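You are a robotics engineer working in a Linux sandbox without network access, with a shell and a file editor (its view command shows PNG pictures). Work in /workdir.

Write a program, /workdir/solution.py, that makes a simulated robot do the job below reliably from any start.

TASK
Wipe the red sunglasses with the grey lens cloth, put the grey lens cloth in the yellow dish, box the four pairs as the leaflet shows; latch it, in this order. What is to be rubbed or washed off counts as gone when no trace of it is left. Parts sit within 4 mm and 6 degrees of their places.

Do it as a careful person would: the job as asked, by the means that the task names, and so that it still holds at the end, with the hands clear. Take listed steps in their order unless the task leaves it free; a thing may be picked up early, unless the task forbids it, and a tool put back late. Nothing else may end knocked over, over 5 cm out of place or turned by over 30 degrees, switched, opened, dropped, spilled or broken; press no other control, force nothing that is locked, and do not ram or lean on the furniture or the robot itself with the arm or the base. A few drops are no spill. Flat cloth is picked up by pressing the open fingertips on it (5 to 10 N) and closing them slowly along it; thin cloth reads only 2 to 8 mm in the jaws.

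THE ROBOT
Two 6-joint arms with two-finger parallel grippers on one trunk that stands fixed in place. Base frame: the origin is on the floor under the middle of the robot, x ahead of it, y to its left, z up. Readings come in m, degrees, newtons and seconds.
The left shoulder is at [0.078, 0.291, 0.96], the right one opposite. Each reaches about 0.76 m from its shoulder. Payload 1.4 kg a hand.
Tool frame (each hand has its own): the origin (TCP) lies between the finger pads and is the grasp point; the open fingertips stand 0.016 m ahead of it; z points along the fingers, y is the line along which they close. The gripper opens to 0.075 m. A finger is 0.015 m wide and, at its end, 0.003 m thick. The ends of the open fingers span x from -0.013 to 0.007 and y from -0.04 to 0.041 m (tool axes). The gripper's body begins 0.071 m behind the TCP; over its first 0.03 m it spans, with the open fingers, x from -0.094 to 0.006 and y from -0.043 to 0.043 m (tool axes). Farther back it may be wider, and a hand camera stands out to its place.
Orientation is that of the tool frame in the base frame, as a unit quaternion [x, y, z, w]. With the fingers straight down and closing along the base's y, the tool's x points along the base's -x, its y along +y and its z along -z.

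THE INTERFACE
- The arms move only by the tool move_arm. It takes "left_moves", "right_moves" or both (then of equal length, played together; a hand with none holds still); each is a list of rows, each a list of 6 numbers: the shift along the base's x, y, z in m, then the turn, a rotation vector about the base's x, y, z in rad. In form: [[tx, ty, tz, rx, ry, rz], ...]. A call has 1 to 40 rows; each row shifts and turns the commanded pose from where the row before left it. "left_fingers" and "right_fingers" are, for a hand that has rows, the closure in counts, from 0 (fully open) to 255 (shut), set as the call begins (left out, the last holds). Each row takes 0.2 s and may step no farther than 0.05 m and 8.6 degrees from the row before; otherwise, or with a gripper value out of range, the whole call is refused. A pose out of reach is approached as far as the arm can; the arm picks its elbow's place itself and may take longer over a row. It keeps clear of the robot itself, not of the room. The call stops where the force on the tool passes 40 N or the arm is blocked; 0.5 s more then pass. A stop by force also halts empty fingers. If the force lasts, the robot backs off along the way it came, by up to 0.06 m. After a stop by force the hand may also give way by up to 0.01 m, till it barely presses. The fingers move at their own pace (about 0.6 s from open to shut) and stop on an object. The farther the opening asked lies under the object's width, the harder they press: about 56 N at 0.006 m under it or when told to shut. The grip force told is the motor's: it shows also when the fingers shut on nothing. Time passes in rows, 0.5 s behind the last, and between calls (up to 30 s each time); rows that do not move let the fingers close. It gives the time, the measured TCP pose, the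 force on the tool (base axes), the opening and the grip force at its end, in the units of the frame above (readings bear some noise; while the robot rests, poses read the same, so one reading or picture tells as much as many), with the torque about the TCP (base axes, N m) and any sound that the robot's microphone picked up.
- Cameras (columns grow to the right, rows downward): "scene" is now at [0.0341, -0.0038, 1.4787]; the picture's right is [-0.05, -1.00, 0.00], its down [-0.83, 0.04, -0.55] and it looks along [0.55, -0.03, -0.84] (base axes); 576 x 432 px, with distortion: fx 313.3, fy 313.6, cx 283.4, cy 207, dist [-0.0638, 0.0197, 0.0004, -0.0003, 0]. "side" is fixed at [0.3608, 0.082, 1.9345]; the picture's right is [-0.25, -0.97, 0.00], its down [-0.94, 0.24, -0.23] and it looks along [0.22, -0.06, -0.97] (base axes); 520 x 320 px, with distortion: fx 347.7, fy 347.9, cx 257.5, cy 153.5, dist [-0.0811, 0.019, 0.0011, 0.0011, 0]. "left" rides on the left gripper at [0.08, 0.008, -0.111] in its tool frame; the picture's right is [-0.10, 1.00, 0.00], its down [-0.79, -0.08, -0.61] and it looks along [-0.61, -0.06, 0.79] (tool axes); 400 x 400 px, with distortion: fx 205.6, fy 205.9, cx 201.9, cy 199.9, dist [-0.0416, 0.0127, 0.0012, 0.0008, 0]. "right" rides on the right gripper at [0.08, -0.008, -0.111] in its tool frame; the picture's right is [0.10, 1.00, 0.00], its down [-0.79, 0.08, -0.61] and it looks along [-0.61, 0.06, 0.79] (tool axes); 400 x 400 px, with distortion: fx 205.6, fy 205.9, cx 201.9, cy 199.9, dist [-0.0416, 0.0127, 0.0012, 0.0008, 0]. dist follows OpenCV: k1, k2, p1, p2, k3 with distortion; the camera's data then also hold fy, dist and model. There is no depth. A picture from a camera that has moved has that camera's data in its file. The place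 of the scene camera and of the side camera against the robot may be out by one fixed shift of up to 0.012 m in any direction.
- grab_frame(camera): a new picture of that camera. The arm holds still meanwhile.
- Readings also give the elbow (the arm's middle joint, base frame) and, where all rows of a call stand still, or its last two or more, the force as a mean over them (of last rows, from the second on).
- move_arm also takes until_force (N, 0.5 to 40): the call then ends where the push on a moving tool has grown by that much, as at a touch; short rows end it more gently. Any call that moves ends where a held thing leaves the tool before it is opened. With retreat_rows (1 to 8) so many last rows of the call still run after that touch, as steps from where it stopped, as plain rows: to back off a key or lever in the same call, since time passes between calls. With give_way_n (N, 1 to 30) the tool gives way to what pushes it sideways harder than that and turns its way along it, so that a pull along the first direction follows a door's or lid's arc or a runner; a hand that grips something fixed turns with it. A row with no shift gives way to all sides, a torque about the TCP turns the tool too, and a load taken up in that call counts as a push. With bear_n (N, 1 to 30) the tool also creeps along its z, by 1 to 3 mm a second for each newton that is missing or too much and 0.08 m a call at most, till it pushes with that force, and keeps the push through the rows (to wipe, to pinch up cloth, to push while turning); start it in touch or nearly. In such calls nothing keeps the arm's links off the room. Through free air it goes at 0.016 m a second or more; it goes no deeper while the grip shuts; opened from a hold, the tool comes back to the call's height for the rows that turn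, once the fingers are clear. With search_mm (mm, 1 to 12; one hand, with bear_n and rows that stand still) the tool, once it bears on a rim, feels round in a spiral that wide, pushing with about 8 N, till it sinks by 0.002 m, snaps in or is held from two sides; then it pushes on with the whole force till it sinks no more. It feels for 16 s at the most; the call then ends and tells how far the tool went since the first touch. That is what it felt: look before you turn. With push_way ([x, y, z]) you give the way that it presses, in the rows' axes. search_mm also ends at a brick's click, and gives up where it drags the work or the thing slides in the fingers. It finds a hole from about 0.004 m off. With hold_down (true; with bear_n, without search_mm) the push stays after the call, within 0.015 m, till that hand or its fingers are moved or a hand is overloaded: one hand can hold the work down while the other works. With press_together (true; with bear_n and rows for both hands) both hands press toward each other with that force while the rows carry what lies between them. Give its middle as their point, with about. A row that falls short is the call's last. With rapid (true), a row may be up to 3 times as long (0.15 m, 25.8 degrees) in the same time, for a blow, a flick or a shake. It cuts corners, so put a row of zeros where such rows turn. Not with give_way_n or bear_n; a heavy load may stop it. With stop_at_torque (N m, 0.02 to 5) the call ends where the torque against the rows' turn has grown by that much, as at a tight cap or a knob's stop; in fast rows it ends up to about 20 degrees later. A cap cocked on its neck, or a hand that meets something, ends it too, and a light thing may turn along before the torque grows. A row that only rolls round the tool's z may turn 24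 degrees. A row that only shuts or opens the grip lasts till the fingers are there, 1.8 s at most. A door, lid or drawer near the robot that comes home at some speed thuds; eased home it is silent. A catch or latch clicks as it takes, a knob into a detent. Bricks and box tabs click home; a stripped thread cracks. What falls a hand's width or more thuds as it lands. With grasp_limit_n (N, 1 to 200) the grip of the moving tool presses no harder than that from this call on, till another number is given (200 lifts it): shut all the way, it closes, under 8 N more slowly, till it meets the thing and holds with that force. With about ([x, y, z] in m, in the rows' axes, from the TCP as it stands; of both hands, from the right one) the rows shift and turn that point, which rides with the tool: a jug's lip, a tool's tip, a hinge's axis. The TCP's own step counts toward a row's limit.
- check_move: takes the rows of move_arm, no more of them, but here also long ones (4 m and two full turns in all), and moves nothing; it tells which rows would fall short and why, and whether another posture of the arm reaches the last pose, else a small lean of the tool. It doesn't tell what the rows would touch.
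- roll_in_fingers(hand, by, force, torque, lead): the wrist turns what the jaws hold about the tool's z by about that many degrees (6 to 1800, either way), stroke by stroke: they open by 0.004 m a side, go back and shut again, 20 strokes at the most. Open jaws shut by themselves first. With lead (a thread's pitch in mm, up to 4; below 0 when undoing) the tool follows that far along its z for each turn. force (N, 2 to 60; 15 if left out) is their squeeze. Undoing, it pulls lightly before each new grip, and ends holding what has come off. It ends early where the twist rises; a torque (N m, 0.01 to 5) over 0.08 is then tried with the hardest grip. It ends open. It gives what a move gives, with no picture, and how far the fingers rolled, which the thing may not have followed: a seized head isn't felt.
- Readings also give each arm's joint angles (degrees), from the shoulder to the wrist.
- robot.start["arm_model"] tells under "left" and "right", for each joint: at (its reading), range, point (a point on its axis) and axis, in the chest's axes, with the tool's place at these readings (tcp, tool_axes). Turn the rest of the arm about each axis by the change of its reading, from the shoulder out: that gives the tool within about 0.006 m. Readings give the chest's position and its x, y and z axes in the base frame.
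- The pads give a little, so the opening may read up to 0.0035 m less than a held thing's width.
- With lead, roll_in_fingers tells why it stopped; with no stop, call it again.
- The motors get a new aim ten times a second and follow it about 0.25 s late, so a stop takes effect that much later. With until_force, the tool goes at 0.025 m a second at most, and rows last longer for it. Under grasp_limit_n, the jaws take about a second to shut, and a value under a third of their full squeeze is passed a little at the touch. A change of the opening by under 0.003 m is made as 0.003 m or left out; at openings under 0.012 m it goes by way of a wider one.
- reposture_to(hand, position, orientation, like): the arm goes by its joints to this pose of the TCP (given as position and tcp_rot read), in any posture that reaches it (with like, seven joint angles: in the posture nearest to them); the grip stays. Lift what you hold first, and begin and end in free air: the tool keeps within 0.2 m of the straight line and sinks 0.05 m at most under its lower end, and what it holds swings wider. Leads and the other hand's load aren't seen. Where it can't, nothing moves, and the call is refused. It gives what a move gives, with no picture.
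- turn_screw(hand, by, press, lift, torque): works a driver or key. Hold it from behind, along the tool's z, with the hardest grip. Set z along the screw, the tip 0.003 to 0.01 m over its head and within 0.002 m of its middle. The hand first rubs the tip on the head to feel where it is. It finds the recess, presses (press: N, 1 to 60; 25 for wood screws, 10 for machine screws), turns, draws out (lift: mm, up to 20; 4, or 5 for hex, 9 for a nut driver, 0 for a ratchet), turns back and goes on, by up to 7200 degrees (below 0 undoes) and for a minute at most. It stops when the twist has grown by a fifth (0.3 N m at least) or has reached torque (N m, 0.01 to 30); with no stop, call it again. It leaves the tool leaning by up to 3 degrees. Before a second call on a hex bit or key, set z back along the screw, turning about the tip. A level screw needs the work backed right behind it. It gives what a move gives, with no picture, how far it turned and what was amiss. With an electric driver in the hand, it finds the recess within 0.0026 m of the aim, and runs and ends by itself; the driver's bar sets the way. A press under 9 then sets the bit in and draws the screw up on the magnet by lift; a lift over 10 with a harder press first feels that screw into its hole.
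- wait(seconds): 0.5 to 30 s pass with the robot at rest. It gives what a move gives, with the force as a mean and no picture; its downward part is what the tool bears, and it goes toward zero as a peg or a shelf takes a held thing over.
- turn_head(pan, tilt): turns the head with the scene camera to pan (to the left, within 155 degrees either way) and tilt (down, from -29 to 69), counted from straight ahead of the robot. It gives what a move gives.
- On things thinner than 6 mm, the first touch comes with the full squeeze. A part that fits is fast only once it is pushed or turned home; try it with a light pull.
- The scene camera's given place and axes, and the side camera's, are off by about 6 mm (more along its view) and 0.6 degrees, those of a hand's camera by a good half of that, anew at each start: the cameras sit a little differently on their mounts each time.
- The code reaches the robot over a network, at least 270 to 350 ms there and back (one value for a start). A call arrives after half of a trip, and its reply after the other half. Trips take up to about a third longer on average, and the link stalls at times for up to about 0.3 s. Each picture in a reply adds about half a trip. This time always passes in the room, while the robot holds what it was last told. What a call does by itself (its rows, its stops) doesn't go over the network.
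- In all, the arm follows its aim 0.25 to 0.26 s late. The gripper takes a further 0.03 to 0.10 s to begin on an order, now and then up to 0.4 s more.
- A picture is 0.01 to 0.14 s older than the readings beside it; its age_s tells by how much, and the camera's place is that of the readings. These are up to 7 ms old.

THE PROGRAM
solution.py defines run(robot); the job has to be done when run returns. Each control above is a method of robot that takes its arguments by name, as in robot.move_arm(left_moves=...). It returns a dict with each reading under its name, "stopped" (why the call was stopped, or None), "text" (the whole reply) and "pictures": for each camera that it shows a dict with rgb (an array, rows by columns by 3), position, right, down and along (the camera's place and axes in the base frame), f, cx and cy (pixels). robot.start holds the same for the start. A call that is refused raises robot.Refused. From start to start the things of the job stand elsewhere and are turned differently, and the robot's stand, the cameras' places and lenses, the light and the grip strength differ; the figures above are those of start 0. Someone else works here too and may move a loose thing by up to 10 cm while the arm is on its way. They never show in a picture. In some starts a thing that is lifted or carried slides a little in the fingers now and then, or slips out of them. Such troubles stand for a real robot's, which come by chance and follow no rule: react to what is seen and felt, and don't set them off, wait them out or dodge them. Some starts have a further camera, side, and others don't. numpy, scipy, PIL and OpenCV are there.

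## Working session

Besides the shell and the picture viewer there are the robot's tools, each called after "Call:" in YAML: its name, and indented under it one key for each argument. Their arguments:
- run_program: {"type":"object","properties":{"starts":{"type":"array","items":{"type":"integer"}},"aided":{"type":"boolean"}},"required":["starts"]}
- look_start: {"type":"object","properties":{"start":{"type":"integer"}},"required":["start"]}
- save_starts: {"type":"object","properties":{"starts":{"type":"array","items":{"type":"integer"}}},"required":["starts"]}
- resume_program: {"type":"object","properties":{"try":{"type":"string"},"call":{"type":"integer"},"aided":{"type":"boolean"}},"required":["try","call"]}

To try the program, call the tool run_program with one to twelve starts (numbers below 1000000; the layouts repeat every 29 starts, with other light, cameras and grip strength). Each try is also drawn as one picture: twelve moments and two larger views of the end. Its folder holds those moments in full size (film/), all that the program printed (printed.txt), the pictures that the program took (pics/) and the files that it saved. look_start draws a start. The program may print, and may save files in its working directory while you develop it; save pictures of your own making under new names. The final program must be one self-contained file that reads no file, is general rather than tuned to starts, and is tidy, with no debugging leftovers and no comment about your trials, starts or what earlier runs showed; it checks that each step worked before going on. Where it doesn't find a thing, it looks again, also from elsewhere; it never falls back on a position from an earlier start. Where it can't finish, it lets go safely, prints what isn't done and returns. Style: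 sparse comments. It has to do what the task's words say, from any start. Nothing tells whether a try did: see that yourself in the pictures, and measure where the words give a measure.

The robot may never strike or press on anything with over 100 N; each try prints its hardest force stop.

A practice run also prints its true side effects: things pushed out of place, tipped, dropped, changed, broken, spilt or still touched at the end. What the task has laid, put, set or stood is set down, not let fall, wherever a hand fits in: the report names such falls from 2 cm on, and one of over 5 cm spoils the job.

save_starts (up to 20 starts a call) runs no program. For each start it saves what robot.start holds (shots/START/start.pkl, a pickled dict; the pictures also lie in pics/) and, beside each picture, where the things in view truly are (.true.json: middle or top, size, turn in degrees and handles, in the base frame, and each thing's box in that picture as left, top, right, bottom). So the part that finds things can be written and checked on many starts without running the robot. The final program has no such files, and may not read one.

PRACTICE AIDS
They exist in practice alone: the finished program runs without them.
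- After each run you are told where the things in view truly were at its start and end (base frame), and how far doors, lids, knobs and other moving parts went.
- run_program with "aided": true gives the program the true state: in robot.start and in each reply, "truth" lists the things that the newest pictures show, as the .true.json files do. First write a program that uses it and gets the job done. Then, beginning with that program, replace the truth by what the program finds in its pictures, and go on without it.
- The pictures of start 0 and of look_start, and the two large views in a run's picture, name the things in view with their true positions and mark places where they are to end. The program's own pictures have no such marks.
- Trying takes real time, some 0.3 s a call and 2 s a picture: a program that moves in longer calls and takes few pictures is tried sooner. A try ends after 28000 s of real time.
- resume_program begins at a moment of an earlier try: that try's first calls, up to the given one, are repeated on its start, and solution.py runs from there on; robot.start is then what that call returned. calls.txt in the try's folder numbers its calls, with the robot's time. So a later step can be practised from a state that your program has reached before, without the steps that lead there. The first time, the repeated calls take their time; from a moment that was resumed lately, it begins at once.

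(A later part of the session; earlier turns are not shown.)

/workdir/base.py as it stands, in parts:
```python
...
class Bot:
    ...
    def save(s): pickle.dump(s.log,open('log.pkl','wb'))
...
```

```bash
cd /workdir && cat src/b_view.py src/c_models.py
```

```text
class View:
    """A picture with its lens; poses passed in are those of a thing in the camera's frame."""

    def __init__(self, picture):
        axes = np.array([picture["right"], picture["down"], picture["along"]]).T
        self.pose = pose(picture["position"], Rotation.from_matrix(axes).as_matrix())
        self.focal = np.array([picture["f"], picture.get("fy", picture["f"])])
        self.centre = np.array([picture["cx"], picture["cy"]])
        self.dist = np.array(picture.get("dist", np.zeros(5)), float)
        self.rgb = cv2.GaussianBlur(np.asarray(picture["rgb"], np.float32), (0, 0), 0.6)
        self.free = np.ones(self.rgb.shape[:2], np.float32)

    def project(self, points):
        depth = np.maximum(points[..., 2], 0.01)
        x, y = np.clip(points[..., 0] / depth, -2, 2), np.clip(points[..., 1] / depth, -2, 2)
        k1, k2, p1, p2, k3 = self.dist
        r = x * x + y * y
        s = 1 + r * (k1 + r * (k2 + r * k3))
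        bent = np.stack([x * s + 2 * p1 * x * y + p2 * (r + 2 * x * x), y * s + p1 * (r + 2 * y * y) + 2 * p2 * x * y], -1)
        return bent * self.focal + self.centre

    def rays(self, pixels):
        flat = ((np.asarray(pixels, float) - self.centre) / self.focal).reshape(-1, 1, 2)
        flat = cv2.undistortPoints(flat, np.eye(3), self.dist)[:, 0]
        return np.c_[flat, np.ones(len(flat))]

    def on_plane(self, pixels, height):
        rays = self.rays(pixels) @ self.pose[:3, :3].T
        return self.pose[:3, 3] + rays * (height - self.pose[2, 3]) / rays[:, 2:]


def sample(image, pixels):
    flat = np.asarray(pixels, np.float32).reshape(-1, pixels.shape[-2], 2)
    values = cv2.remap(image, flat[..., 0], flat[..., 1], cv2.INTER_LINEAR)
    return values.reshape(pixels.shape[:-1] + image.shape[2:])


def unit(v):
    return v / (np.linalg.norm(v, axis=-1, keepdims=True) + 1e-12)


def nudge(v):
    return pose(v[:3], rot(v[3:6]))


def flat(v):
    return shift(*v[:3]) @ pose(R=rot(UP * v[3]))


def strip(a, b, inward, tone, count):
    """Rows of point, direction, inward direction and colour weights along a straight edge."""
    a, b = np.array(a, float), np.array(b, float)
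    s = (np.arange(count)[:, None] + 0.8) / (count + 0.6)
    return np.c_[a + s * (b - a), np.tile(np.r_[unit(b - a), inward, tone], (count, 1))]


def moved(T, edges):
    return np.c_[apply(T, edges[:, :3]), edges[:, 3:6] @ T[:3, :3].T, edges[:, 6:9] @ T[:3, :3].T, edges[:, 9:]]


def in_sight(points, eye, blocks):
    way = eye - points
    t = (blocks.reshape(1, -1, 2, 3) - (points + 0.0005 * unit(way))[:, None, None]) / (way[:, None, None] + 1e-12)
    enter, leave = t.min(2).max(-1), t.max(2).min(-1)
    return ~((enter < leave) & (leave > 0) & (enter < 1)).any(1)


def find_edges(view, edges, reach, masked=True):
    """Searches across each edge for the step up into its colour."""
    at = view.project(edges[:, :3])
    along = unit(view.project(edges[:, :3] + 0.001 * edges[:, 3:6]) - at)
    normal = np.c_[-along[:, 1], along[:, 0]]
    normal *= np.sign(((view.project(edges[:, :3] + 0.001 * edges[:, 6:9]) - at) * normal).sum(1))[:, None]
    offsets = np.arange(-reach - 1.5, reach + 1.6, 0.5)
    pixels = at[:, None] + offsets[:, None] * normal[:, None]
    level = (sample(view.rgb, pixels) * edges[:, None, 9:12]).sum(-1)
    free = sample(view.free if masked else np.ones_like(view.free), pixels) > 0.99
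    step, offsets = (level[:, 4:] - level[:, :-4]) * (free[:, 4:] & free[:, :-4]), offsets[2:-2]
    peaks = step[:, 1:-1] * ((step[:, 1:-1] >= step[:, :-2]) & (step[:, 1:-1] >= step[:, 2:]))
    k = 1 + (peaks * (1 - 0.4 * (offsets[1:-1] / reach) ** 2)).argmax(1)
    a, b, c = (step[np.arange(len(k)), k + i] for i in (-1, 0, 1))
    offset = offsets[k] + 0.25 * (a - c) / np.minimum(a - 2 * b + c, -1e-6)
    shown = free[:, free.shape[1] // 2] & (edges[:, 2] > 0.02)
    found = shown & (b > 5) & (b >= np.maximum(a, c)) & (np.minimum(a, c) > 0)
    return shown, found, at + offset[:, None] * normal, normal


class Fit:
    """Robust fit of the numbers that place a model's edges, under a Gaussian prior."""

    def __init__(self, view, model, mean, cov, reaches, start=None, visible=None, masked=True):
        x, info = np.array(mean if start is None else start, float), np.linalg.inv(cov)
        for reach in reaches:
            edges = model(x)
            shown, found, target, normal = find_edges(view, edges, reach, masked)
            if visible:
                shown &= visible(x)
            found &= shown

            def misfit(x):
                return ((view.project(model(x)[found, :3]) - target[found]) * normal[found]).sum(1)

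            r = misfit(x)
            J = np.array([(misfit(x + 1e-5 * e) - r) / 1e-5 for e in np.eye(len(x))]).T
            step = np.zeros(len(x))
            for scale in np.geomspace(reach / 2, reach / 4, 6):
                weighted = J.T / (1 + ((r + J @ step) / scale) ** 2) ** 2
                step = -np.linalg.solve(weighted @ J + info, weighted @ r + info @ (x - mean))
            x = x + step
        self.x, self.cov, self.shown = x, np.linalg.inv(weighted @ J + info), shown
        self.good = found.copy()
        self.good[found] = np.abs(r + J @ step) < 1
        self.count, self.share = self.good.sum(), self.good.sum() / max(shown.sum(), 1)


def likeliest(view, model, mean, cov, shown):
    """A start for a fit: draws from the prior, bred toward the most contrast along the edges."""
    edges = model(mean)
    shown = shown & (sample(view.free, view.project(edges[:, :3])) > 0.5) & (edges[:, 2] > 0.02)
    if not shown.any():
        return mean
    edges, root = edges[shown], np.linalg.cholesky(cov)
    at = view.project(edges[:, :3])
    inward = unit(view.project(edges[:, :3] + 0.001 * edges[:, 6:9]) - at)
    J = np.array([(view.project(model(mean + 0.01 * e)[shown, :3]) - at) / 0.01 for e in root.T])
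    random = np.random.default_rng(0)
    draws = np.r_[np.zeros((1, len(mean))), random.normal(size=(3000, len(mean)))]
    for blur in (4, 3, 2, 1.5):
        image = cv2.GaussianBlur(view.rgb, (0, 0), blur)
        pixels = at + np.tensordot(draws, J, 1)
        step = ((sample(image, pixels + blur * inward) - sample(image, pixels - blur * inward)) * edges[:, 9:]).sum(-1)
        score = (np.clip(step / 20, -0.3, 1) * sample(view.free, pixels)).sum(1) - 0.1 * (draws ** 2).sum(1)
        best = draws[np.argsort(-score)[:40]]
        a, b, c = best[random.integers(40, size=(3, 800))]
        draws = np.r_[best, a + 0.5 * (b - c)]
    return mean + root @ best[0]


TONES = {"red": (1, -1, 0), "white": (1, 0.3, -0.3), "orange": (0.8, 0.2, -1), "green": (-1, 1.3, -0.3),
         "brown": (0.9, 0, -1), "brass": (-0.8, 0, -0.4), "pale": (0, 0, 1), "dark": (-0.25, -0.35, -0.4)}
HUES = {"red": (1.0, -0.05), "orange": (0.53, -0.85), "green": (-0.75, -0.66)}
SLOTS = {"red": -0.069, "white": -0.023, "orange": 0.023, "green": 0.069}
BOX_X, BOX_Y, BOX_TOP, BOX_FLOOR, BOX_INSIDE = 0.0962, 0.088, 0.031, 0.006, 0.082
LID_PIVOT, CLASP_PIVOT, SHUT_TOP = shift(0.098, 0, 0.032), shift(-0.0974, 0, 0.0402), 0.059
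BOARD_X, BOARD_Y, BOARD_THICK = 0.1034, 0.45, 0.005
FINGER_BACK = np.array([[7.1, 2.2, 12.4], [7.9, 6.6, -15.3], [8.6, 13.9, -35.1], [8.2, 20.4, -49.6], [8.8, 21.4, -53.9]]) / 1000
FINGER_FIN = np.array([[-2.7, 0, 15.7], [-15.9, 0, 1.9], [-26.5, 0, -14.9], [-41.1, 0, -37.7]]) / 1000
SHAPES = {
    "red": dict(rim=(41.3, 22.8, 30.7, 20.9, 3.3, -0.8, 2.9, 0.2), wrap=(-8.4, 0.6, 4.2, 0.5), gauge=(1.6, 0.4),
                bridge=(-8.5, 31.6, 34.2, 2.2), temple=(6.6, 76.8, 30.6, 98.0, -1.3, -2.6, 133.2, -5.4, -26.3)),
    "white": dict(rim=(41.4, 22.2, 30.2, 21.2, 3.4, -0.6, 3.2, 0.7), wrap=(-8.9, 2.8, 2.8, 0.5), gauge=(1.5, 0.6),
                  bridge=(-8.4, 32.0, 33.8, 2.4), temple=(6.6, 76.8, 30.6, 98.0, -1.3, -2.6, 133.2, -5.4, -26.3)),
    "orange": dict(rim=(35.4, 22.2, 25.6, 20.6, 2.4, -1.4, 3.5, 0.2), wrap=(-6.4, 2.8, 1.2, 0.4), gauge=(1.7, 0.4),
                   bridge=(-6.3, 32.3, 32.3, 2.0), temple=(4.6, 65.4, 30.9, 98.6, -1.1, -2.7, 129.8, -5.2, -25.5)),
    "green": dict(rim=(41.2, 22.1, 30.6, 20.2, 3.4, -2.3, 4.5, 1.0), wrap=(-8.7, 1.2, 3.8, 0.6), gauge=(1.5, 0.5),
                  bridge=(-8.0, 31.5, 40.4, 1.9), temple=(6.6, 76.8, 30.6, 98.0, -1.3, -2.6, 133.2, -5.4, -26.3)),
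}


def finger_edges(width):
    edges = []
    for s in (-1, 1):
        back, fin = ((line + [0, width / 2, 0]) * [1, s, 1] for line in (FINGER_BACK, FINGER_FIN))
        edges += [strip(a, b, [0, -s, 0], TONES["dark"], n) for a, b, n in zip(back, back[1:], (10, 8, 8, 4))]
        edges += [strip(a, b, [0, s, 0], TONES["dark"], n) for a, b, n in zip(fin, fin[1:], (4, 10, 8))]
        edges.append(strip(back[0] - [0, s * 0.0014, 0], back[0] - [0, s * 0.0008, 0], -UP, TONES["dark"], 3))
    return np.concatenate(edges)


def box_edges():
    X, Y, top, floor = BOX_X, BOX_Y, BOX_TOP, BOX_FLOOR
    brown, edges = TONES["brown"], []
    for s in (-1, 1):
        inside, outside = s * BOX_INSIDE, s * Y
        for colour, x in SLOTS.items():
            tone = TONES["pale" if colour == "white" else colour]
            edges += [strip([x + 0.005 + s * 0.011, -0.04, floor], [x + 0.005 + s * 0.011, 0.04, floor], [-s, 0, 0], tone, 10),
                      strip([x - 0.006, s * 0.04, floor], [x + 0.016, s * 0.04, floor], [0, -s, 0], tone, 4),
                      strip([x - 0.014, outside, top], [x + 0.014, outside, top], [0, -s, 0], tone, 5),
                      strip([x - 0.014, inside, 0.01], [x + 0.014, inside, 0.01], UP, tone, 3)]
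            for end in (x - 0.014, x + 0.014):
                inward = [np.sign(x - end), 0, 0]
                edges += [strip([end, outside, top], [end, inside, top], inward, tone, 2),
                          strip([end, inside, 0.03], [end, inside, 0.014], inward, tone, 3)]
        edges += [strip([s * 0.0927, -0.08, top], [s * 0.0927, 0.08, top], [s, 0, 0], brown, 12),
                  strip([-0.088, outside, 0.0005], [0.088, outside, 0.0005], UP, brown, 12)]
    edges.append(strip([-X, -0.08, 0.0007], [-X, 0.08, 0.0007], UP, brown, 16))
    return np.concatenate(edges)


def board_edges(eye):
    X, Y, pale = BOARD_X, BOARD_Y, TONES["pale"]
    low = -BOARD_THICK if eye[0] < -X else 0
    edges = [strip([-X, -Y, low], [-X, Y, low], [1, 0, 0], pale, 70)]
    for s in (-1, 1):
        edges += [strip([X, s * 0.1, 0], [X, s * Y, 0], [-1, 0, 0], pale, 25),
                  strip([-X, s * Y, 0], [X, s * Y, 0], [0, -s, 0], pale, 12)]
    return np.concatenate(edges)


def shut_edges(eye):
    """The outline of the shut box as seen from the eye."""
    half, middle, axes = np.array([BOX_X, BOX_Y, SHUT_TOP / 2]), UP * SHUT_TOP / 2, np.eye(3)
    facing = {(i, s): s * (eye - middle)[i] > half[i] for i in range(3) for s in (-1, 1)}
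    edges = []
    for (i, s), seen in facing.items():
        for (j, t), also in facing.items():
            if i != j and seen and not also:
                centre, span = middle + half * (s * axes[i] + t * axes[j]), 0.9 * half * axes[3 - i - j]
                edges.append(strip(centre - span, centre + span, -t * axes[j], TONES["brown"], int(200 * norm(span))))
    return np.concatenate(edges)


def clasp_edges(angle):
    brass = TONES["brass"]
    edges = [strip([-0.002, y, -0.002], [-0.003, y, -0.026], [0, -np.sign(y), 0], brass, 8) for y in (-0.0128, 0.0128)]
    edges.append(strip([-0.005, -0.011, -0.03], [-0.005, 0.011, -0.03], UP, brass, 8))
    return moved(CLASP_PIVOT @ turn("y", np.degrees(angle)), np.concatenate(edges))


BOX_EDGES = box_edges()
BOX_WALLS = np.array([[x - 0.002, -BOX_Y, 0, x + 0.002, BOX_Y, 0.0305] for x in (-0.0945, 0.0945)]
                     + [[-BOX_X, y - 0.002, 0, BOX_X, y + 0.002, 0.0305] for y in (-0.086, 0.086)]
                     + [[x - 0.001, -BOX_Y, 0, x + 0.001, BOX_Y, 0.029] for x in (-0.046, 0, 0.046)]
                     + [[0.1, -BOX_Y, 0.02, 0.13, BOX_Y, 0.2]])
```

```bash
cd /workdir && cat src/e_pair.py; cat tools/lib.py | head -60
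```

```text
def tube(points, thick, tall):
    """Rows of middle, half span, half thickness and half height along a bent rod."""
    points = np.array(points, float)
    ones = np.ones(len(points) - 1)
    return np.c_[(points[1:] + points[:-1]) / 2, np.diff(points, axis=0) / 2, thick * ones, tall * ones] / 1000


def rim_line(shape, count=28):
    y0, z0, wide, high, square, skew, taper, flatten = shape["rim"]
    angle = np.linspace(0, 2 * np.pi, count + 1)
    c, s = np.cos(angle), np.sin(angle)
    r = (np.abs(c) ** (square + flatten * s) + np.abs(s) ** (square + flatten * s)) ** (-1 / (square + flatten * s))
    y, z = y0 + (wide + taper * r * s) * r * c + skew * r * s, z0 + high * r * s
    front, slope, bow, lean = shape["wrap"]
    return np.c_[front + slope * y / 50 + bow * (y / 50) ** 2 + lean * r * s, y, z]


def frame_tubes(shape, folds):
    """The front and both temples; folds are the angles of the temple on the -y and the +y side."""
    rim, (thick, brow) = rim_line(shape), shape["gauge"]
    gauge = thick + brow * np.clip((rim[1:, 2] + rim[:-1, 2] - 50) / 34, 0, 1)
    x, low, high, bar = shape["bridge"]
    rows = [tube(np.linspace([x, -7, z], [x, 7, z], 4), bar, bar) for z in (low, high)]
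    rows += [tube(rim * [1, s, 1], gauge, gauge) for s in (-1, 1)]
    hinge, bend, tip = np.reshape(shape["temple"], (3, 3))
    line = np.r_[np.linspace([4, 0, 0], bend, 17), np.linspace(bend, tip, 7)[1:]]
    for s, fold in zip((-1, 1), folds):
        rows.append(tube((hinge + line @ rot(-UP * fold).T) * [1, s, 1], np.r_[[1.1] * 16, [1.7] * 6], np.linspace(2.9, 1.8, 22)))
    return np.concatenate(rows)


def outline(tubes, T, tone):
    """The two edges that each tube shows to a camera in whose frame the tubes have the pose T."""
    along, size = unit(tubes[:, 3:6]), tubes[:, [6, 6, 7]]
    across = unit(np.cross(along, tubes[:, :3] - inv(T)[:3, 3]))
    out, tones = size * unit(size * across), np.tile(tone, (len(tubes), 1))
    return moved(T, np.r_[np.c_[tubes[:, :3] + out, along, -across, tones], np.c_[tubes[:, :3] - out, along, across, tones]])


def uncovered(view, edges, tubes, T):
    """Which edges have none of the tubes right beside them in the picture."""
    at = view.project(edges[:, :3])
    probe = at - 1.5 * unit(view.project(edges[:, :3] + 0.001 * edges[:, 6:9]) - at)
    a, b = (view.project(apply(T, tubes[:, :3] + s * tubes[:, 3:6])) for s in (-1, 1))
    sides = view.project(outline(tubes, T, UP)[:, :3]).reshape(2, -1, 2)
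    way = probe[:, None] - a
    s = np.clip((way * (b - a)).sum(-1) / (((b - a) ** 2).sum(-1) + 1e-9), 0, 1)
    distance = np.linalg.norm(way - s[..., None] * (b - a), axis=-1)
    return (distance > np.linalg.norm(sides[0] - sides[1], axis=1) / 2).all(1)


def stain(view, colour, size=31):
    """Where the picture is of this colour against its surroundings."""
    around = cv2.medianBlur(view.rgb.astype(np.uint8), size)
    level = np.log(view.rgb + 8) - np.log(around + 8.0)
    chroma = level[..., [0, 2]] - level[..., 1:2]
    if colour == "white":
        return (level.min(-1) > 0.1) & (level[..., 1] > 0.2) & (np.abs(chroma).max(-1) < 0.25)
    a, b = HUES[colour]
    return chroma @ [a, b] - 2 * np.abs(chroma @ [-b, a]) > 0.12


def scan(view, marks, centre, spans, step=0.008):
    """The level pose (x, y, z, yaw) near centre that lays coloured marks best on their colours, and its mean miss."""
    maps = {c: cv2.distanceTransform((~stain(view, c)).astype(np.uint8), cv2.DIST_L2, 3) for c in marks}
    T = inv(view.pose).astype(np.float32)

    def mesh(spans, step):
        axes = [np.arange(-span, span + 1e-6, pace) for span, pace in zip(spans, (step, step, 10 * step))]
        return np.stack(np.meshgrid(axes[0], axes[1], [0], axes[2]), -1).reshape(-1, 4)

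    def misses(poses, cap):
        total = []
        for colour, points in marks.items():
            spot = np.exp(1j * poses[:, 3:]) * (points[:, 0] + 1j * points[:, 1])
            world = np.stack([spot.real, spot.imag, 0 * spot.real + points[:, 2]], -1) + poses[:, None, :3]
            pixels = view.project(world.astype(np.float32) @ T[:3, :3].T + T[:3, 3])
            total.append(np.where(sample(view.free, pixels) > 0.99, np.minimum(sample(maps[colour], pixels) / cap, 1), 0.6))
        return np.concatenate(total, axis=1).mean(1)

    poses = np.array([centre])
    for spans, step, cap in ((spans, step, 8), ((step, step, 10 * step), step / 4, 3)):
        poses = (poses[:6, None] + mesh(spans, step)).reshape(-1, 4)
        cost = np.concatenate([misses(poses[i:i + 4000], cap) for i in range(0, len(poses), 4000)])
        poses = poses[np.argsort(cost)]
    return poses[0], cost.min()


def box_marks():
    return {colour: np.array([[x + 0.007, y, BOX_FLOOR] for y in np.linspace(-0.036, 0.036, 5)]
                             + [[x + dx, y, BOX_TOP] for dx in (-0.01, 0.01) for y in (-0.085, 0.085)])
            for colour, x in SLOTS.items()}


def dish_middle(view, height):
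    """The middle of the yellow dish, if all of it shows."""
    r, g, b = np.moveaxis(view.rgb + 8, -1, 0)
    yellow = cv2.morphologyEx(((g > 1.7 * b) & (g > 0.8 * r) & (g < 1.1 * r)).astype(np.uint8), cv2.MORPH_OPEN, np.ones((3, 3)))
    for contour in sorted(cv2.findContours(yellow, cv2.RETR_EXTERNAL, cv2.CHAIN_APPROX_NONE)[0], key=cv2.contourArea)[::-1]:
        points = view.on_plane(contour[:, 0], height + 0.012)[:, :2].astype(np.float32)
        middle, size, _ = cv2.minAreaRect(points)
        if np.allclose(sorted(size), [0.16, 0.19], atol=0.03) and cv2.contourArea(points) > 0.02:
            return np.r_[middle, height]


def clasp_is_shut(view, box):
    def model(x):
        return moved(inv(view.pose) @ box @ shift(*x[:3]), clasp_edges(x[3]))

    fit = Fit(view, model, np.zeros(4), np.diag([0.0007, 0.002, 0.0007, 0.1]) ** 2, (6, 4, 3, 2))
    view.fit = fit; fit.edges = model(fit.x)  #D
    return fit.count >= 12 and fit.x[3] < np.radians(4)


def lens_points(y, z):
    return np.stack([-0.009 + 0.012 * np.abs(y) + 1.68 * y * y, y, z], -1)


def lens_map():
    """Points over the red pair's front, a millimetre apart, and which of them lie well inside the rims."""
    y, z = np.meshgrid(np.arange(-75, 76), np.arange(46))
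    inside = np.zeros(y.shape, np.uint8)
    for s in (-1, 1):
        cv2.fillPoly(inside, [np.round(rim_line(SHAPES["red"])[:, 1:] * [s, 1] + [75, 0]).astype(np.int32)], 1)
    return lens_points(y / 1000, z / 1000), ndimage.distance_transform_edt(inside) > 4.5


# Spreads of a pair's shift, turn and two folds about a guess.
LYING = [0.004, 0.004, 0.0005, 0.003, 0.003, 0.04, 0.03, 0.03]
SEATED = [0.003, 0.003, 0.001, 0.01, 0.08, 0.04, 0.03, 0.03]
SEIZED = [0.0004, 0.0015, 0.0012, 0.04, 0.025, 0.008, 0.03, 0.03]
RESEIZED = [0.0004, 0.0015, 0.0012, 0.04, 0.14, 0.008, 0.02, 0.02]
HELD = [0.0003, 0.0015, 0.0012, 0.04, 0.006, 0.006, 0.02, 0.02]
SLID = [0.0005, 0.008, 0.005, 0.15, 0.025, 0.01, 0.03, 0.03]
OFFERED = [0.004, 0.004, 0.004, 0.045, 0.045, 0.045, 0.1, 0.1]
LOOSE = [0.006, 0.008, 0.005, 0.15, 0.1, 0.1, 0.1, 0.1]


class Pair:
    """A pair of sunglasses: where it stands or how it is held, and how far its temples are folded."""

    def __init__(self, colour):
        self.colour, self.shape = colour, SHAPES[colour]
        self.pose, self.home, self.in_hand, self.boxed_by = None, None, None, None
        self.folds, self.drift = np.zeros(2), np.zeros(2)
        self.bridge = np.array([self.shape["bridge"][0], 0, self.shape["bridge"][2]]) / 1000
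        self.opening = self.shape["temple"][0] / 1000 - self.bridge[0] - 0.0025

    def tubes(self):
        return frame_tubes(self.shape, self.folds)

    def swung(self, T):
        """A turn about the bridge."""
        return pose(self.bridge) @ T @ pose(-self.bridge)

    def grasp(self, side, pitch, height=0.003):
        return hand(self.bridge + [0, side * 0.006, height], -side * 90, pitch)

    def gripped(self, tool):
        """The pair's pose in jaws that shut at this pose in its frame: they centre the bridge and square the rims."""
        normal = turn("y", 4.3)[:3, 0]
        tool = self.swung(pose(R=rot(np.cross(tool[:3, 1], normal) * np.sign(tool[0, 1])))) @ tool
        return inv(pose(normal * (0.0008 + normal @ (self.bridge - tool[:3, 3]))) @ tool)

    def locate(self, view, guesses, spreads, box=None, folds=None, loose=LOOSE, least=0.43):
        """The fit near the first guess, unless another or a wider one is clearly better; None if the pair doesn't show."""
        best = None
        for wide, margin in ((spreads, 1.25), (np.maximum(spreads, loose), 1.35)):
            for guess in np.reshape(guesses, (-1, 4, 4)):
                fit = max((self.fit(view, guess, angles, wide, box) for angles in folds or [self.folds]), key=lambda fit: fit.count)
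                fit.tries = 1 + (margin > 1.3)  #D
                if best is None or fit.count > margin * best.count:
                    best = fit
                view.fit = best  #D
                if best.share > 0.58 and best.count >= 25:
                    return best
        return best if best.share > least and best.count >= 25 else None

    def fit(self, view, guess, folds, spreads, box):
        """Fits the pose, as a nudge about the bridge, and both folds."""
        mean, cov, tone = np.r_[np.zeros(6), folds], np.diag(spreads) ** 2, TONES[self.colour]

        def place(x):
            return guess @ self.swung(nudge(x))

        def model(x):
            return outline(frame_tubes(self.shape, x[6:]), inv(view.pose) @ place(x), tone)

        def visible(x):
            edges = model(x)
            clear = uncovered(view, edges, frame_tubes(self.shape, x[6:]), inv(view.pose) @ place(x))
            if box is not None:
                T = inv(box) @ view.pose
                clear &= in_sight(apply(T, edges[:, :3]), T[:3, 3], BOX_WALLS)
            return clear

        starts = mean, likeliest(view, model, mean, cov, visible(mean))
        fit = max((Fit(view, model, mean, cov, (6, 4, 3, 2), start, visible) for start in starts), key=lambda fit: fit.count)
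        fit.pose, fit.folds = place(fit.x), fit.x[6:]
        fit.edges = model(fit.x)  #D
        return fit
import sys,pickle,json,glob
sys.path.insert(0,'/workdir/tools')
for _f in sorted(glob.glob('/workdir/src/?_*.py')): exec(compile(open(_f).read(),_f,'exec'))
from up import grid
np.set_printoptions(precision=4,suppress=True,linewidth=200)
def mm(v): return (np.asarray(v)*1000).round(1)
def fmt(e): return '%s mm %s deg'%(mm(e[:3]),np.degrees(e[3:6]).round(2))
class Fake:
    def __init__(s,start):
        s.start=start
        if 'arm_model' not in start: s.start=dict(start,arm_model=pickle.load(open('/workdir/shots/0/start.pkl','rb'))['arm_model'])
def frames(run):
    log=pickle.load(open(f'/workdir/runs/{run}/log.pkl','rb')); last=None; truth={}
    for e in log:
        if 'left_position' in e: last=e
        for t in e.get('truth') or []: truth[t['name']]=dict(t,n=e['n'])
        for c,p in (e.get('pictures') or {}).items():
            yield dict(n=e['n'],cam=c,pic=p,read=last,start=log[0],truth=dict(truth))
def canvas(rgb,s=2,g=0.7):
    im=cv2.resize(np.clip(rgb,0,255).astype(np.uint8)[:,:,::-1],None,fx=s,fy=s,interpolation=cv2.INTER_CUBIC)
    return (255*(im/255.)**g).astype(np.uint8)
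def dots(im,uv,s=2,col=(0,255,0),r=0):
    for u,v in np.reshape(uv,(-1,2)):
        if np.isfinite(u+v) and abs(u)+abs(v)<1e4: cv2.circle(im,(int((u+.5)*s),int((v+.5)*s)),r,col,-1)
class U(pickle.Unpickler):
    def persistent_load(s,n): return globals()[n]
def state(path): return U(open('/workdir/runs/'+path,'rb')).load()[1]
def P(*a): print(*a)
```

```bash
cd /workdir && mkdir -p keep054 && for d in runs/054_*; do n=$(basename $d); mkdir -p keep054/$n; ls $d/pics/*_left.png | tail -3 | while read f; do cp $f ${f%.png}.json keep054/$n/; done; done; cp runs/054_start1003/pics/3[5-9]*_left.* runs/054_start1003/pics/4*_left.* keep054/054_start1003/
python3 - <<'E'
from PIL import Image
import glob
fs=sorted(glob.glob('runs/054_start1003/pics/*_left.png'))[-11:]
im=Image.new('RGB',(1600,1200))
for i,f in enumerate(fs): im.paste(Image.open(f),(i%4*400,i//4*400))
im.paste(Image.open(sorted(glob.glob('runs/054_start79/pics/*_left.png'))[-1]),(1200,800))
im.save('/tmp/m.png')
E
```

```text
(no output)
```

View /tmp/m.png

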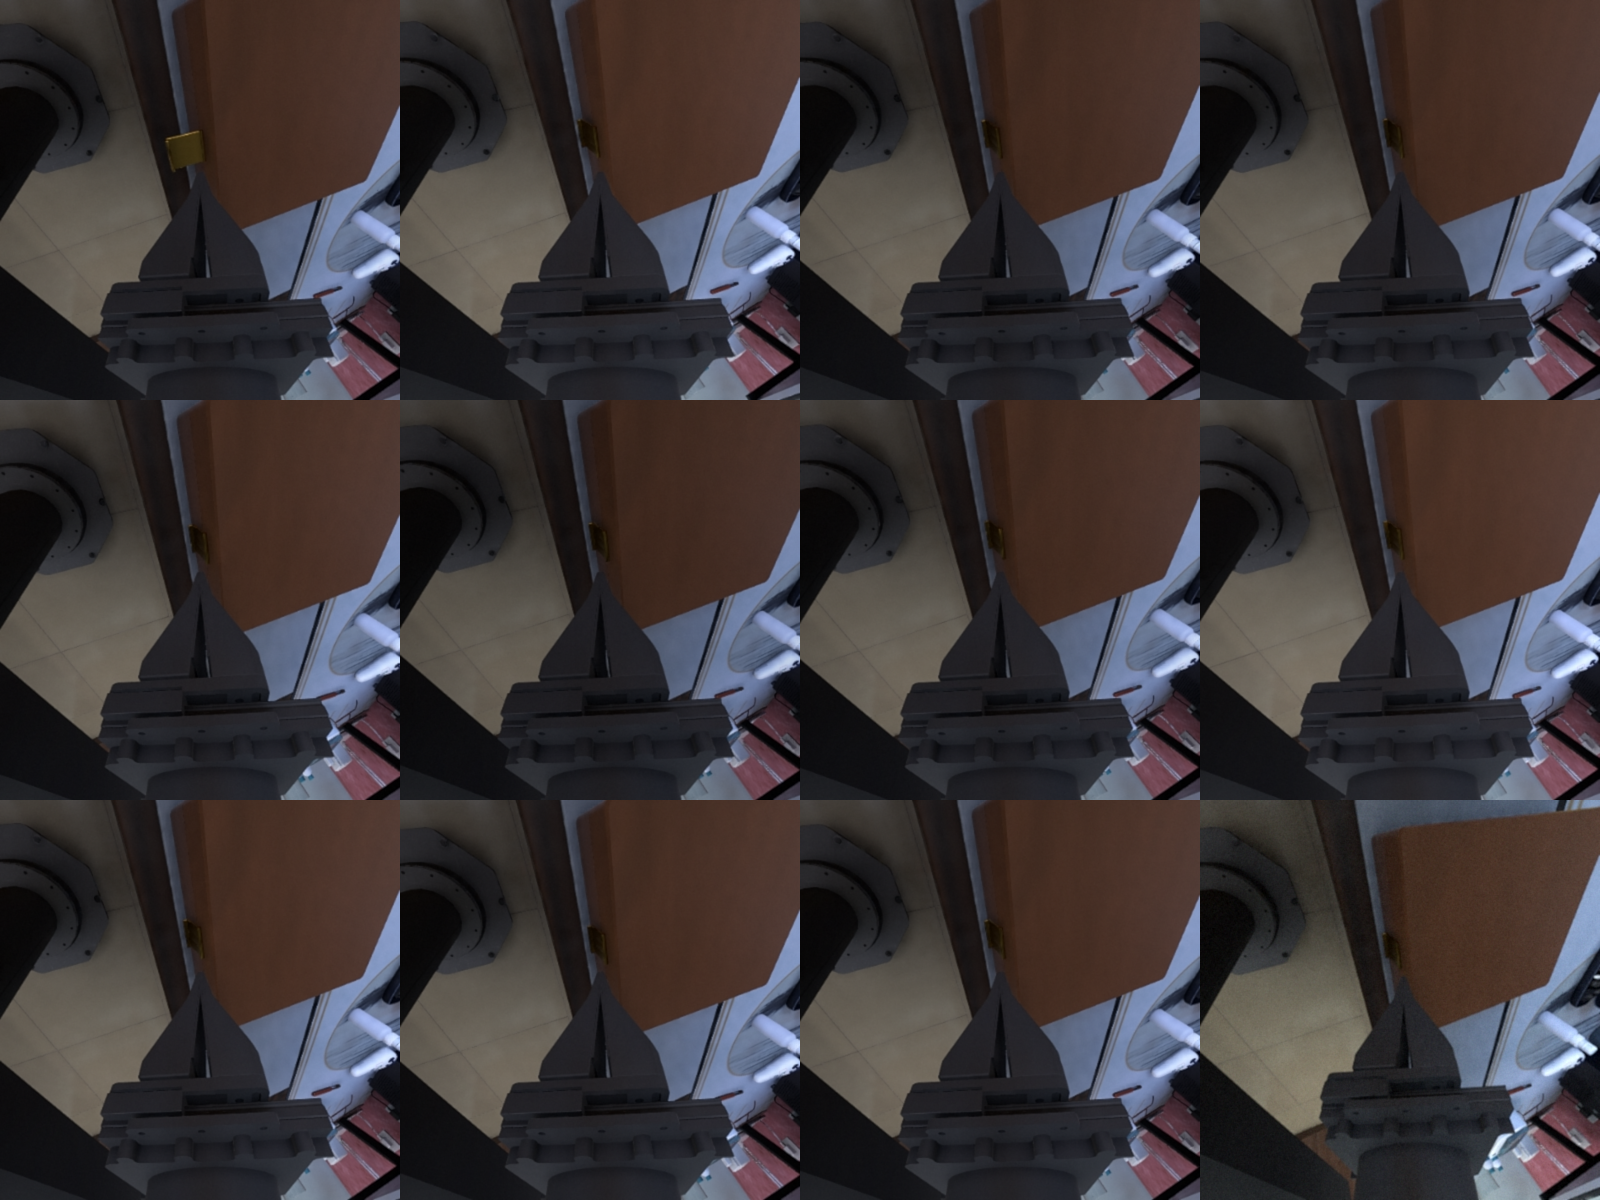

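```bash
cd /workdir && cat runs/054_start1003/pics/362_left.json; cat src/dev.py; ls tools exp; grep -h -i -o "sound[^|]*\|heard[^|]*" runs/05[23]*/out.txt | sort | uniq -c | sort -rn | head; tail -12 runs/053_start8888/out.txt; ls runs/053_start8888 runs/052_start1004
```

```text
{"position": [0.2799, 0.117, 0.9493], "right": [0.9186, -0.053, 0.3916], "down": [-0.293, -0.7564, 0.5848], "along": [0.2652, -0.6519, -0.7104], "f": 205.6, "cx": 201.9, "cy": 199.9, "fy": 205.9, "dist": [-0.0416, 0.0127, 0.0012, 0.0008, 0], "model": "radial", "age_s": 0.023}

import pickle, time, os, copy, traceback
np.set_printoptions(precision=4, suppress=True, linewidth=200)
_OUT = open('out.txt', 'w')
def P(*a): print(*a, file=_OUT, flush=True)
def mm(v): return (np.asarray(v) * 1000).round(1)
def err(A, B):
    e = gap(A, B); return '%s mm %s deg' % (mm(e[:3]), np.degrees(e[3:]).round(1))
class Spy:
    def __init__(s, r, n0=0):
        s.r = r; s.start = r.start; s.Refused = r.Refused; s.n = n0; s.log = [dict(r.start, n=n0, call='start')]; s.truth = {}; s.job = None
        s.see(r.start)
        if 'left_position' not in s.start: s.start = dict(s.start, **s.wait(seconds=0.5))
        if 'arm_model' not in s.start: s.start = dict(s.start, arm_model=pickle.load(open('/workdir/shots/0/start.pkl', 'rb'))['arm_model'])
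    def see(s, r):
        for t in r.get('truth') or []: s.truth[t['name']] = dict(t, n=s.n)
    def __getattr__(s, name):
        if name.startswith('_'): raise AttributeError(name)
        def f(**k):
            r = getattr(s.r, name)(**k); s.n += 1
            s.log.append(dict(r, n=s.n, call=name, args=k)); s.see(r)
            for c, p in (r.get('pictures') or {}).items():
                cv2.imwrite('p%04d_%s.png' % (s.n, c), p['rgb'][:, :, ::-1]); p['n'] = s.n
            ex = [l for l in r['text'].split('\n') if l and not l.startswith(('left_', 'right_', 'chest', 'head', 'clock')) and 'joints allow' not in l]
            if name != 'grab_frame' and (ex or r.get('stopped')): P('   !', s.n, name, r.get('stopped'), *ex)
            return r
        return f
    def __reduce__(s): return (int, ())
    def dump(s): pickle.dump(s.log, open('log.pkl', 'wb'))
class _Pk(pickle.Pickler):
    def persistent_id(s, o):
        if isinstance(o, type) and _G.get(o.__name__) is o and o.__module__ == _Pk.__module__: return o.__name__
class _Up(pickle.Unpickler):
    def persistent_load(s, n): return _G[n]
_G = globals()
def keep(spy, obj, name):
    _Pk(open('state_%s.pkl' % name, 'wb')).dump((spy.n, obj)); P('== state', name, 'call', spy.n)
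def show(job, view, tag, pair=None):
    r = job.robot; s = 2; fit = view.fit
    im = cv2.resize(np.clip(view.rgb, 0, 255).astype(np.uint8)[:, :, ::-1], None, fx=s, fy=s, interpolation=cv2.INTER_CUBIC)
    im = (255 * (im / 255.) ** .7).astype(np.uint8)
    for (u, v), g, sh in zip(view.project(fit.edges[:, :3]), fit.good, fit.shown):
        if sh: cv2.circle(im, (int((u + .5) * s), int((v + .5) * s)), 1, (0, 255, 0) if g else (255, 0, 255), -1)
    cv2.imwrite('f%04d_%s.jpg' % (r.n, tag + (pair.colour if tag == 'spot' else '')), im)
    o = '%d %s %d/%.2f' % (r.n, tag, fit.count, fit.share)
    if hasattr(fit, 'surprise'): o += ' box %d/%d' % fit.box + ' surprise %s %s box %s' % (mm(fit.surprise[:3]), np.degrees(fit.surprise[3:6]).round(1), job.scene.x[:4])
    if tag == 'scene' and view.doubt > .001: o += ' DOUBT %s %s' % (view.doubt, view.box_missed)
    if getattr(fit, 'tries', 1) > 1: o += ' TRIES %d' % fit.tries
    if pair:
        T = inv(job.scene.box) @ fit.pose
        o += ' %s rel box %s %s folds %s' % (pair.colour, mm(T[:3, 3]), np.degrees(rotvec(T)).round(1), np.degrees(fit.folds).round())
        o += ' | ' + truth(job, pair.colour)
    P(o)
def truth(job, c):
    t = job.robot.truth; g = t.get(c + ' sunglasses'); b = t.get('sunglasses box')
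    if not g or not b: return ''
    return 'TRUE(%d) %s yaw %.1f tilt %s folds %s' % (g['n'] - job.robot.n, mm(np.array(g['centre']) - b['centre'] + [0, 0, .016]), g['yaw'] + 90, g['tilt'], [(t.get('%s sunglasses %s temple' % (c, k)) or {}).get('now') for k in ('left', 'right')])
def resume(robot, path):
    n, job = _Up(open('/workdir/runs/' + path, 'rb')).load(); r = Spy(robot, n)
    job.robot = job.left.robot = job.right.robot = r
    return r, job
def lidtruth(job):
    t = job.robot.truth; n = job.robot.n
    return ' '.join('%s(%d) %s' % (k.split()[-1], t[k]['n'] - n, t[k].get('now', (t[k]['centre'], t[k].get('yaw'), t[k].get('tilt')))) for k in ('sunglasses box lid', 'brass clasp', 'sunglasses box', 'padded display board') if k in t)

def drive(robot, path=None, first=0, last=99, skip=()):
    r, J = resume(robot, path) if path else (Spy(robot), None)
    try:
        J = J or Job(r)
        for k, (name, step) in list(enumerate(J.steps()))[first:last]:
            if k in skip: continue
            if not J.attempt(step): P('NOT DONE', name); break
            keep(r, J, 'step%d' % (k + 1))
        else: P('ALL DONE')
        J.finish(); J.picture('scene')
    except Exception: P(traceback.format_exc())
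    finally: r.dump()
exp:
again.py
box.py
ctl.py
data2.py
fr.py
full.py
leaf.py
map.py
pick.py
slip.py
sweep.py
t1.py
t2.py
t3.py
t4.py
t5.py
t6.py
t7.py
t8.py
t9.py
trouble.py

tools:
boxcal.py
boxcal2.py
boxcal3.py
calls.py
cam.py
clasp.py
clasp2.py
ed.py
findtest.py
fine.py
fingercal.py
foldfit.py
foldik.py
free.py
fric.py
fric2.py
fric3.py
fric4.py
gl0.py
glfit.py
heldstat.py
heldtrue.py
inhand.py
jerr.py
jl.py
kf.py
kin.py
kincal.py
lag.py
lagfit.py
layers.py
leaf0.py
leaf1.py
leaf2.py
leaf3.py
leaf4.py
lib.py
lidik.py
lint.py
meet.py
meet2.py
plot.py
prints.py
reach.py
replay.py
scenetest.py
seat.py
slide.py
slide2.py
stowfit.py
t.py
tilts.py
truths.py
up.py
     12 heard: thud
== state step7 call 298
300 scene 215/0.71 box 154/239 surprise [ 0.4 -1.   0.2] [-0.   0.1  0.1] box [ 0.484  -0.0502  0.7556  0.0085]
   ! 304 move_arm None heard: thud
lid marks 0.7512949
== state step8 call 307
309 scene 62/0.83 box 46/56 surprise [ 0.2  0.7 -0.5] [-0.   0.2 -0. ] box [ 0.4839 -0.0501  0.7557  0.0095]
      creep [ 0.   -0.55  0.   -0.43 -0.5   0.  ] [ 0.   -0.27  0.04 -0.32  0.07  0.  ] [ 1.  -1.3  1.2 -0.6 -0.1  0. ]
315 scene 70/0.89 box 50/59 surprise [ 0.  -0.2 -0.1] [-0.1  0.1 -0. ] box [ 0.4839 -0.0498  0.7556  0.0103]
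315 clasp 21/0.88
[ 0.0002  0.0016 -0.0001  0.0088] lid(0) -0.0 clasp(0) 0.1 box(0) ([0.486, -0.05, 0.769], -90.0, 0) board(0) ([0.487, -0.05, 0.751], -90.0, 0)
== state step9 call 315
ALL DONE
runs/052_start1004:
calls.txt
f0009_scene.jpg
f0011_scene.jpg
f0013_scene.jpg
f0013_spotgreen.jpg
f0013_spotorange.jpg
f0013_spotred.jpg
f0013_spotwhite.jpg
f0019_scene.jpg
f0021_scene.jpg
f0023_scene.jpg
f0023_spotgreen.jpg
f0023_spotwhite.jpg
f0034_near.jpg
f0034_scene.jpg
f0036_last.jpg
f0036_scene.jpg
f0042_held.jpg
f0042_scene.jpg
f0046_inspect.jpg
f0051_inspect.jpg
f0056_inspect.jpg
f0061_inspect.jpg
f0092_held.jpg
f0092_scene.jpg
f0106_register.jpg
f0108_scene.jpg
f0116_near.jpg
f0116_scene.jpg
f0118_last.jpg
f0118_scene.jpg
f0125_held.jpg
f0125_scene.jpg
f0128_inspect.jpg
f0132_inspect.jpg
f0136_inspect.jpg
f0141_held.jpg
f0141_scene.jpg
f0143_scene.jpg
f0145_scene.jpg
f0147_scene.jpg
f0151_scene.jpg
f0162_scene.jpg
f0162_stowed.jpg
f0165_near.jpg
f0165_scene.jpg
f0167_last.jpg
f0167_scene.jpg
f0173_held.jpg
f0173_scene.jpg
f0176_inspect.jpg
f0180_inspect.jpg
f0184_inspect.jpg
f0189_held.jpg
f0189_scene.jpg
f0191_scene.jpg
f0193_scene.jpg
f0195_scene.jpg
f0203_scene.jpg
f0203_stowed.jpg
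f0206_near.jpg
f0206_scene.jpg
f0208_last.jpg
f0208_scene.jpg
f0215_held.jpg
f0215_scene.jpg
f0218_inspect.jpg
f0222_inspect.jpg
f0226_inspect.jpg
f0231_held.jpg
f0231_scene.jpg
f0233_scene.jpg
f0235_scene.jpg
f0237_scene.jpg
f0242_scene.jpg
f0250_scene.jpg
f0250_stowed.jpg
f0253_near.jpg
f0253_scene.jpg
f0255_last.jpg
f0255_scene.jpg
f0260_held.jpg
f0260_scene.jpg
f0263_inspect.jpg
f0267_inspect.jpg
f0271_inspect.jpg
f0276_held.jpg
f0276_scene.jpg
f0278_scene.jpg
f0280_scene.jpg
f0282_scene.jpg
f0290_scene.jpg
f0290_stowed.jpg
f0293_scene.jpg
f0302_scene.jpg
f0307_clasp.jpg
f0307_scene.jpg
film
film.png
layers88.pkl
log.pkl
out.txt
p0003_scene.png
p0004_left.png
p0006_left.png
p0008_left.png
p0009_left.png
p0011_left.png
p0013_left.png
p0014_right.png
p0016_right.png
p0018_right.png
p0019_right.png
p0021_right.png
p0023_right.png
p0034_left.png
p0036_left.png
p0042_left.png
p0046_right.png
p0051_right.png
p0056_right.png
p0061_right.png
p0066_right.png
p0068_right.png
p0070_right.png
p0072_right.png
p0074_right.png
p0076_right.png
p0078_right.png
p0080_right.png
p0082_right.png
p0084_right.png
p0086_right.png
p0088_right.png
p0092_left.png
p0106_scene.png
p0108_left.png
p0116_right.png
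p0118_right.png
p0125_right.png
p0128_left.png
p0132_left.png
p0136_left.png
p0141_right.png
p0143_right.png
p0145_right.png
p0147_right.png
p0151_right.png
p0153_right.png
p0158_right.png
p0162_right.png
p0165_left.png
p0167_left.png
p0173_left.png
p0176_right.png
p0180_right.png
p0184_right.png
p0189_left.png
p0191_left.png
p0193_left.png
p0195_left.png
p0197_left.png
p0199_left.png
p0203_left.png
p0206_right.png
p0208_right.png
p0215_right.png
p0218_left.png
p0222_left.png
p0226_left.png
p0231_right.png
p0233_right.png
p0235_right.png
p0237_right.png
p0242_right.png
p0244_right.png
p0246_right.png
p0250_right.png
p0253_left.png
p0255_left.png
p0260_left.png
p0263_right.png
p0267_right.png
p0271_right.png
p0276_left.png
p0278_left.png
p0280_left.png
p0282_left.png
p0284_left.png
p0286_left.png
p0290_left.png
p0293_right.png
p0300_scene.png
p0302_left.png
p0307_left.png
p0312_scene.png
pics
printed.txt
solution.py
state_folded_green.pkl
state_folded_orange.pkl
state_folded_red.pkl
state_folded_white.pkl
state_step1.pkl
state_step2.pkl
state_step3.pkl
state_step4.pkl
state_step5.pkl
state_step6.pkl
state_step7.pkl
state_step8.pkl
state_step9.pkl

runs/053_start8888:
calls.txt
f0009_scene.jpg
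f0011_scene.jpg
f0013_scene.jpg
f0013_spotgreen.jpg
f0013_spotorange.jpg
f0013_spotred.jpg
f0013_spotwhite.jpg
f0019_scene.jpg
f0021_scene.jpg
f0023_scene.jpg
f0023_spotgreen.jpg
f0023_spotwhite.jpg
f0038_near.jpg
f0038_scene.jpg
f0040_last.jpg
f0040_scene.jpg
f0045_held.jpg
f0045_scene.jpg
f0049_inspect.jpg
f0054_inspect.jpg
f0059_inspect.jpg
f0064_inspect.jpg
f0096_held.jpg
f0096_scene.jpg
f0110_register.jpg
f0112_scene.jpg
f0120_near.jpg
f0120_scene.jpg
f0122_last.jpg
f0122_scene.jpg
f0128_held.jpg
f0128_scene.jpg
f0131_inspect.jpg
f0135_inspect.jpg
f0139_inspect.jpg
f0144_held.jpg
f0144_scene.jpg
f0146_scene.jpg
f0148_scene.jpg
f0150_scene.jpg
f0163_scene.jpg
f0163_stowed.jpg
f0166_near.jpg
f0166_scene.jpg
f0168_last.jpg
f0168_scene.jpg
f0173_held.jpg
f0173_scene.jpg
f0176_inspect.jpg
f0180_inspect.jpg
f0184_inspect.jpg
f0189_held.jpg
f0189_scene.jpg
f0191_scene.jpg
f0193_scene.jpg
f0195_scene.jpg
f0200_scene.jpg
f0209_scene.jpg
f0209_stowed.jpg
f0212_near.jpg
f0212_scene.jpg
f0214_last.jpg
f0214_scene.jpg
f0220_held.jpg
f0220_scene.jpg
f0223_inspect.jpg
f0227_inspect.jpg
f0231_inspect.jpg
f0236_held.jpg
f0236_scene.jpg
f0238_scene.jpg
f0240_scene.jpg
f0242_scene.jpg
f0244_scene.jpg
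f0253_scene.jpg
f0253_stowed.jpg
f0256_near.jpg
f0256_scene.jpg
f0258_last.jpg
f0258_scene.jpg
f0263_held.jpg
f0263_scene.jpg
f0266_inspect.jpg
f0270_inspect.jpg
f0274_inspect.jpg
f0279_held.jpg
f0279_scene.jpg
f0281_scene.jpg
f0283_scene.jpg
f0285_scene.jpg
f0288_scene.jpg
f0297_scene.jpg
f0297_stowed.jpg
f0300_scene.jpg
f0309_scene.jpg
f0315_clasp.jpg
f0315_scene.jpg
film
film.png
layers92.pkl
log.pkl
out.txt
p0003_scene.png
p0004_left.png
p0006_left.png
p0008_left.png
p0009_left.png
p0011_left.png
p0013_left.png
p0014_right.png
p0016_right.png
p0018_right.png
p0019_right.png
p0021_right.png
p0023_right.png
p0038_left.png
p0040_left.png
p0045_left.png
p0049_right.png
p0054_right.png
p0059_right.png
p0064_right.png
p0070_right.png
p0072_right.png
p0074_right.png
p0076_right.png
p0078_right.png
p0080_right.png
p0082_right.png
p0084_right.png
p0086_right.png
p0088_right.png
p0090_right.png
p0092_right.png
p0096_left.png
p0110_scene.png
p0112_left.png
p0120_right.png
p0122_right.png
p0128_right.png
p0131_left.png
p0135_left.png
p0139_left.png
p0144_right.png
p0146_right.png
p0148_right.png
p0150_right.png
p0155_right.png
p0159_right.png
p0163_right.png
p0166_left.png
p0168_left.png
p0173_left.png
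p0176_right.png
p0180_right.png
p0184_right.png
p0189_left.png
p0191_left.png
p0193_left.png
p0195_left.png
p0200_left.png
p0203_left.png
p0205_left.png
p0209_left.png
p0212_right.png
p0214_right.png
p0220_right.png
p0223_left.png
p0227_left.png
p0231_left.png
p0236_right.png
p0238_right.png
p0240_right.png
p0242_right.png
p0244_right.png
p0247_right.png
p0249_right.png
p0253_right.png
p0256_left.png
p0258_left.png
p0263_left.png
p0266_right.png
p0270_right.png
p0274_right.png
p0279_left.png
p0281_left.png
p0283_left.png
p0285_left.png
p0288_left.png
p0291_left.png
p0293_left.png
p0297_left.png
p0300_left.png
p0307_scene.png
p0309_left.png
p0315_left.png
p0319_scene.png
pics
printed.txt
solution.py
state_folded_green.pkl
state_folded_orange.pkl
state_folded_red.pkl
state_folded_white.pkl
state_step1.pkl
state_step2.pkl
state_step3.pkl
state_step4.pkl
state_step5.pkl
state_step6.pkl
state_step7.pkl
state_step8.pkl
state_step9.pkl
```

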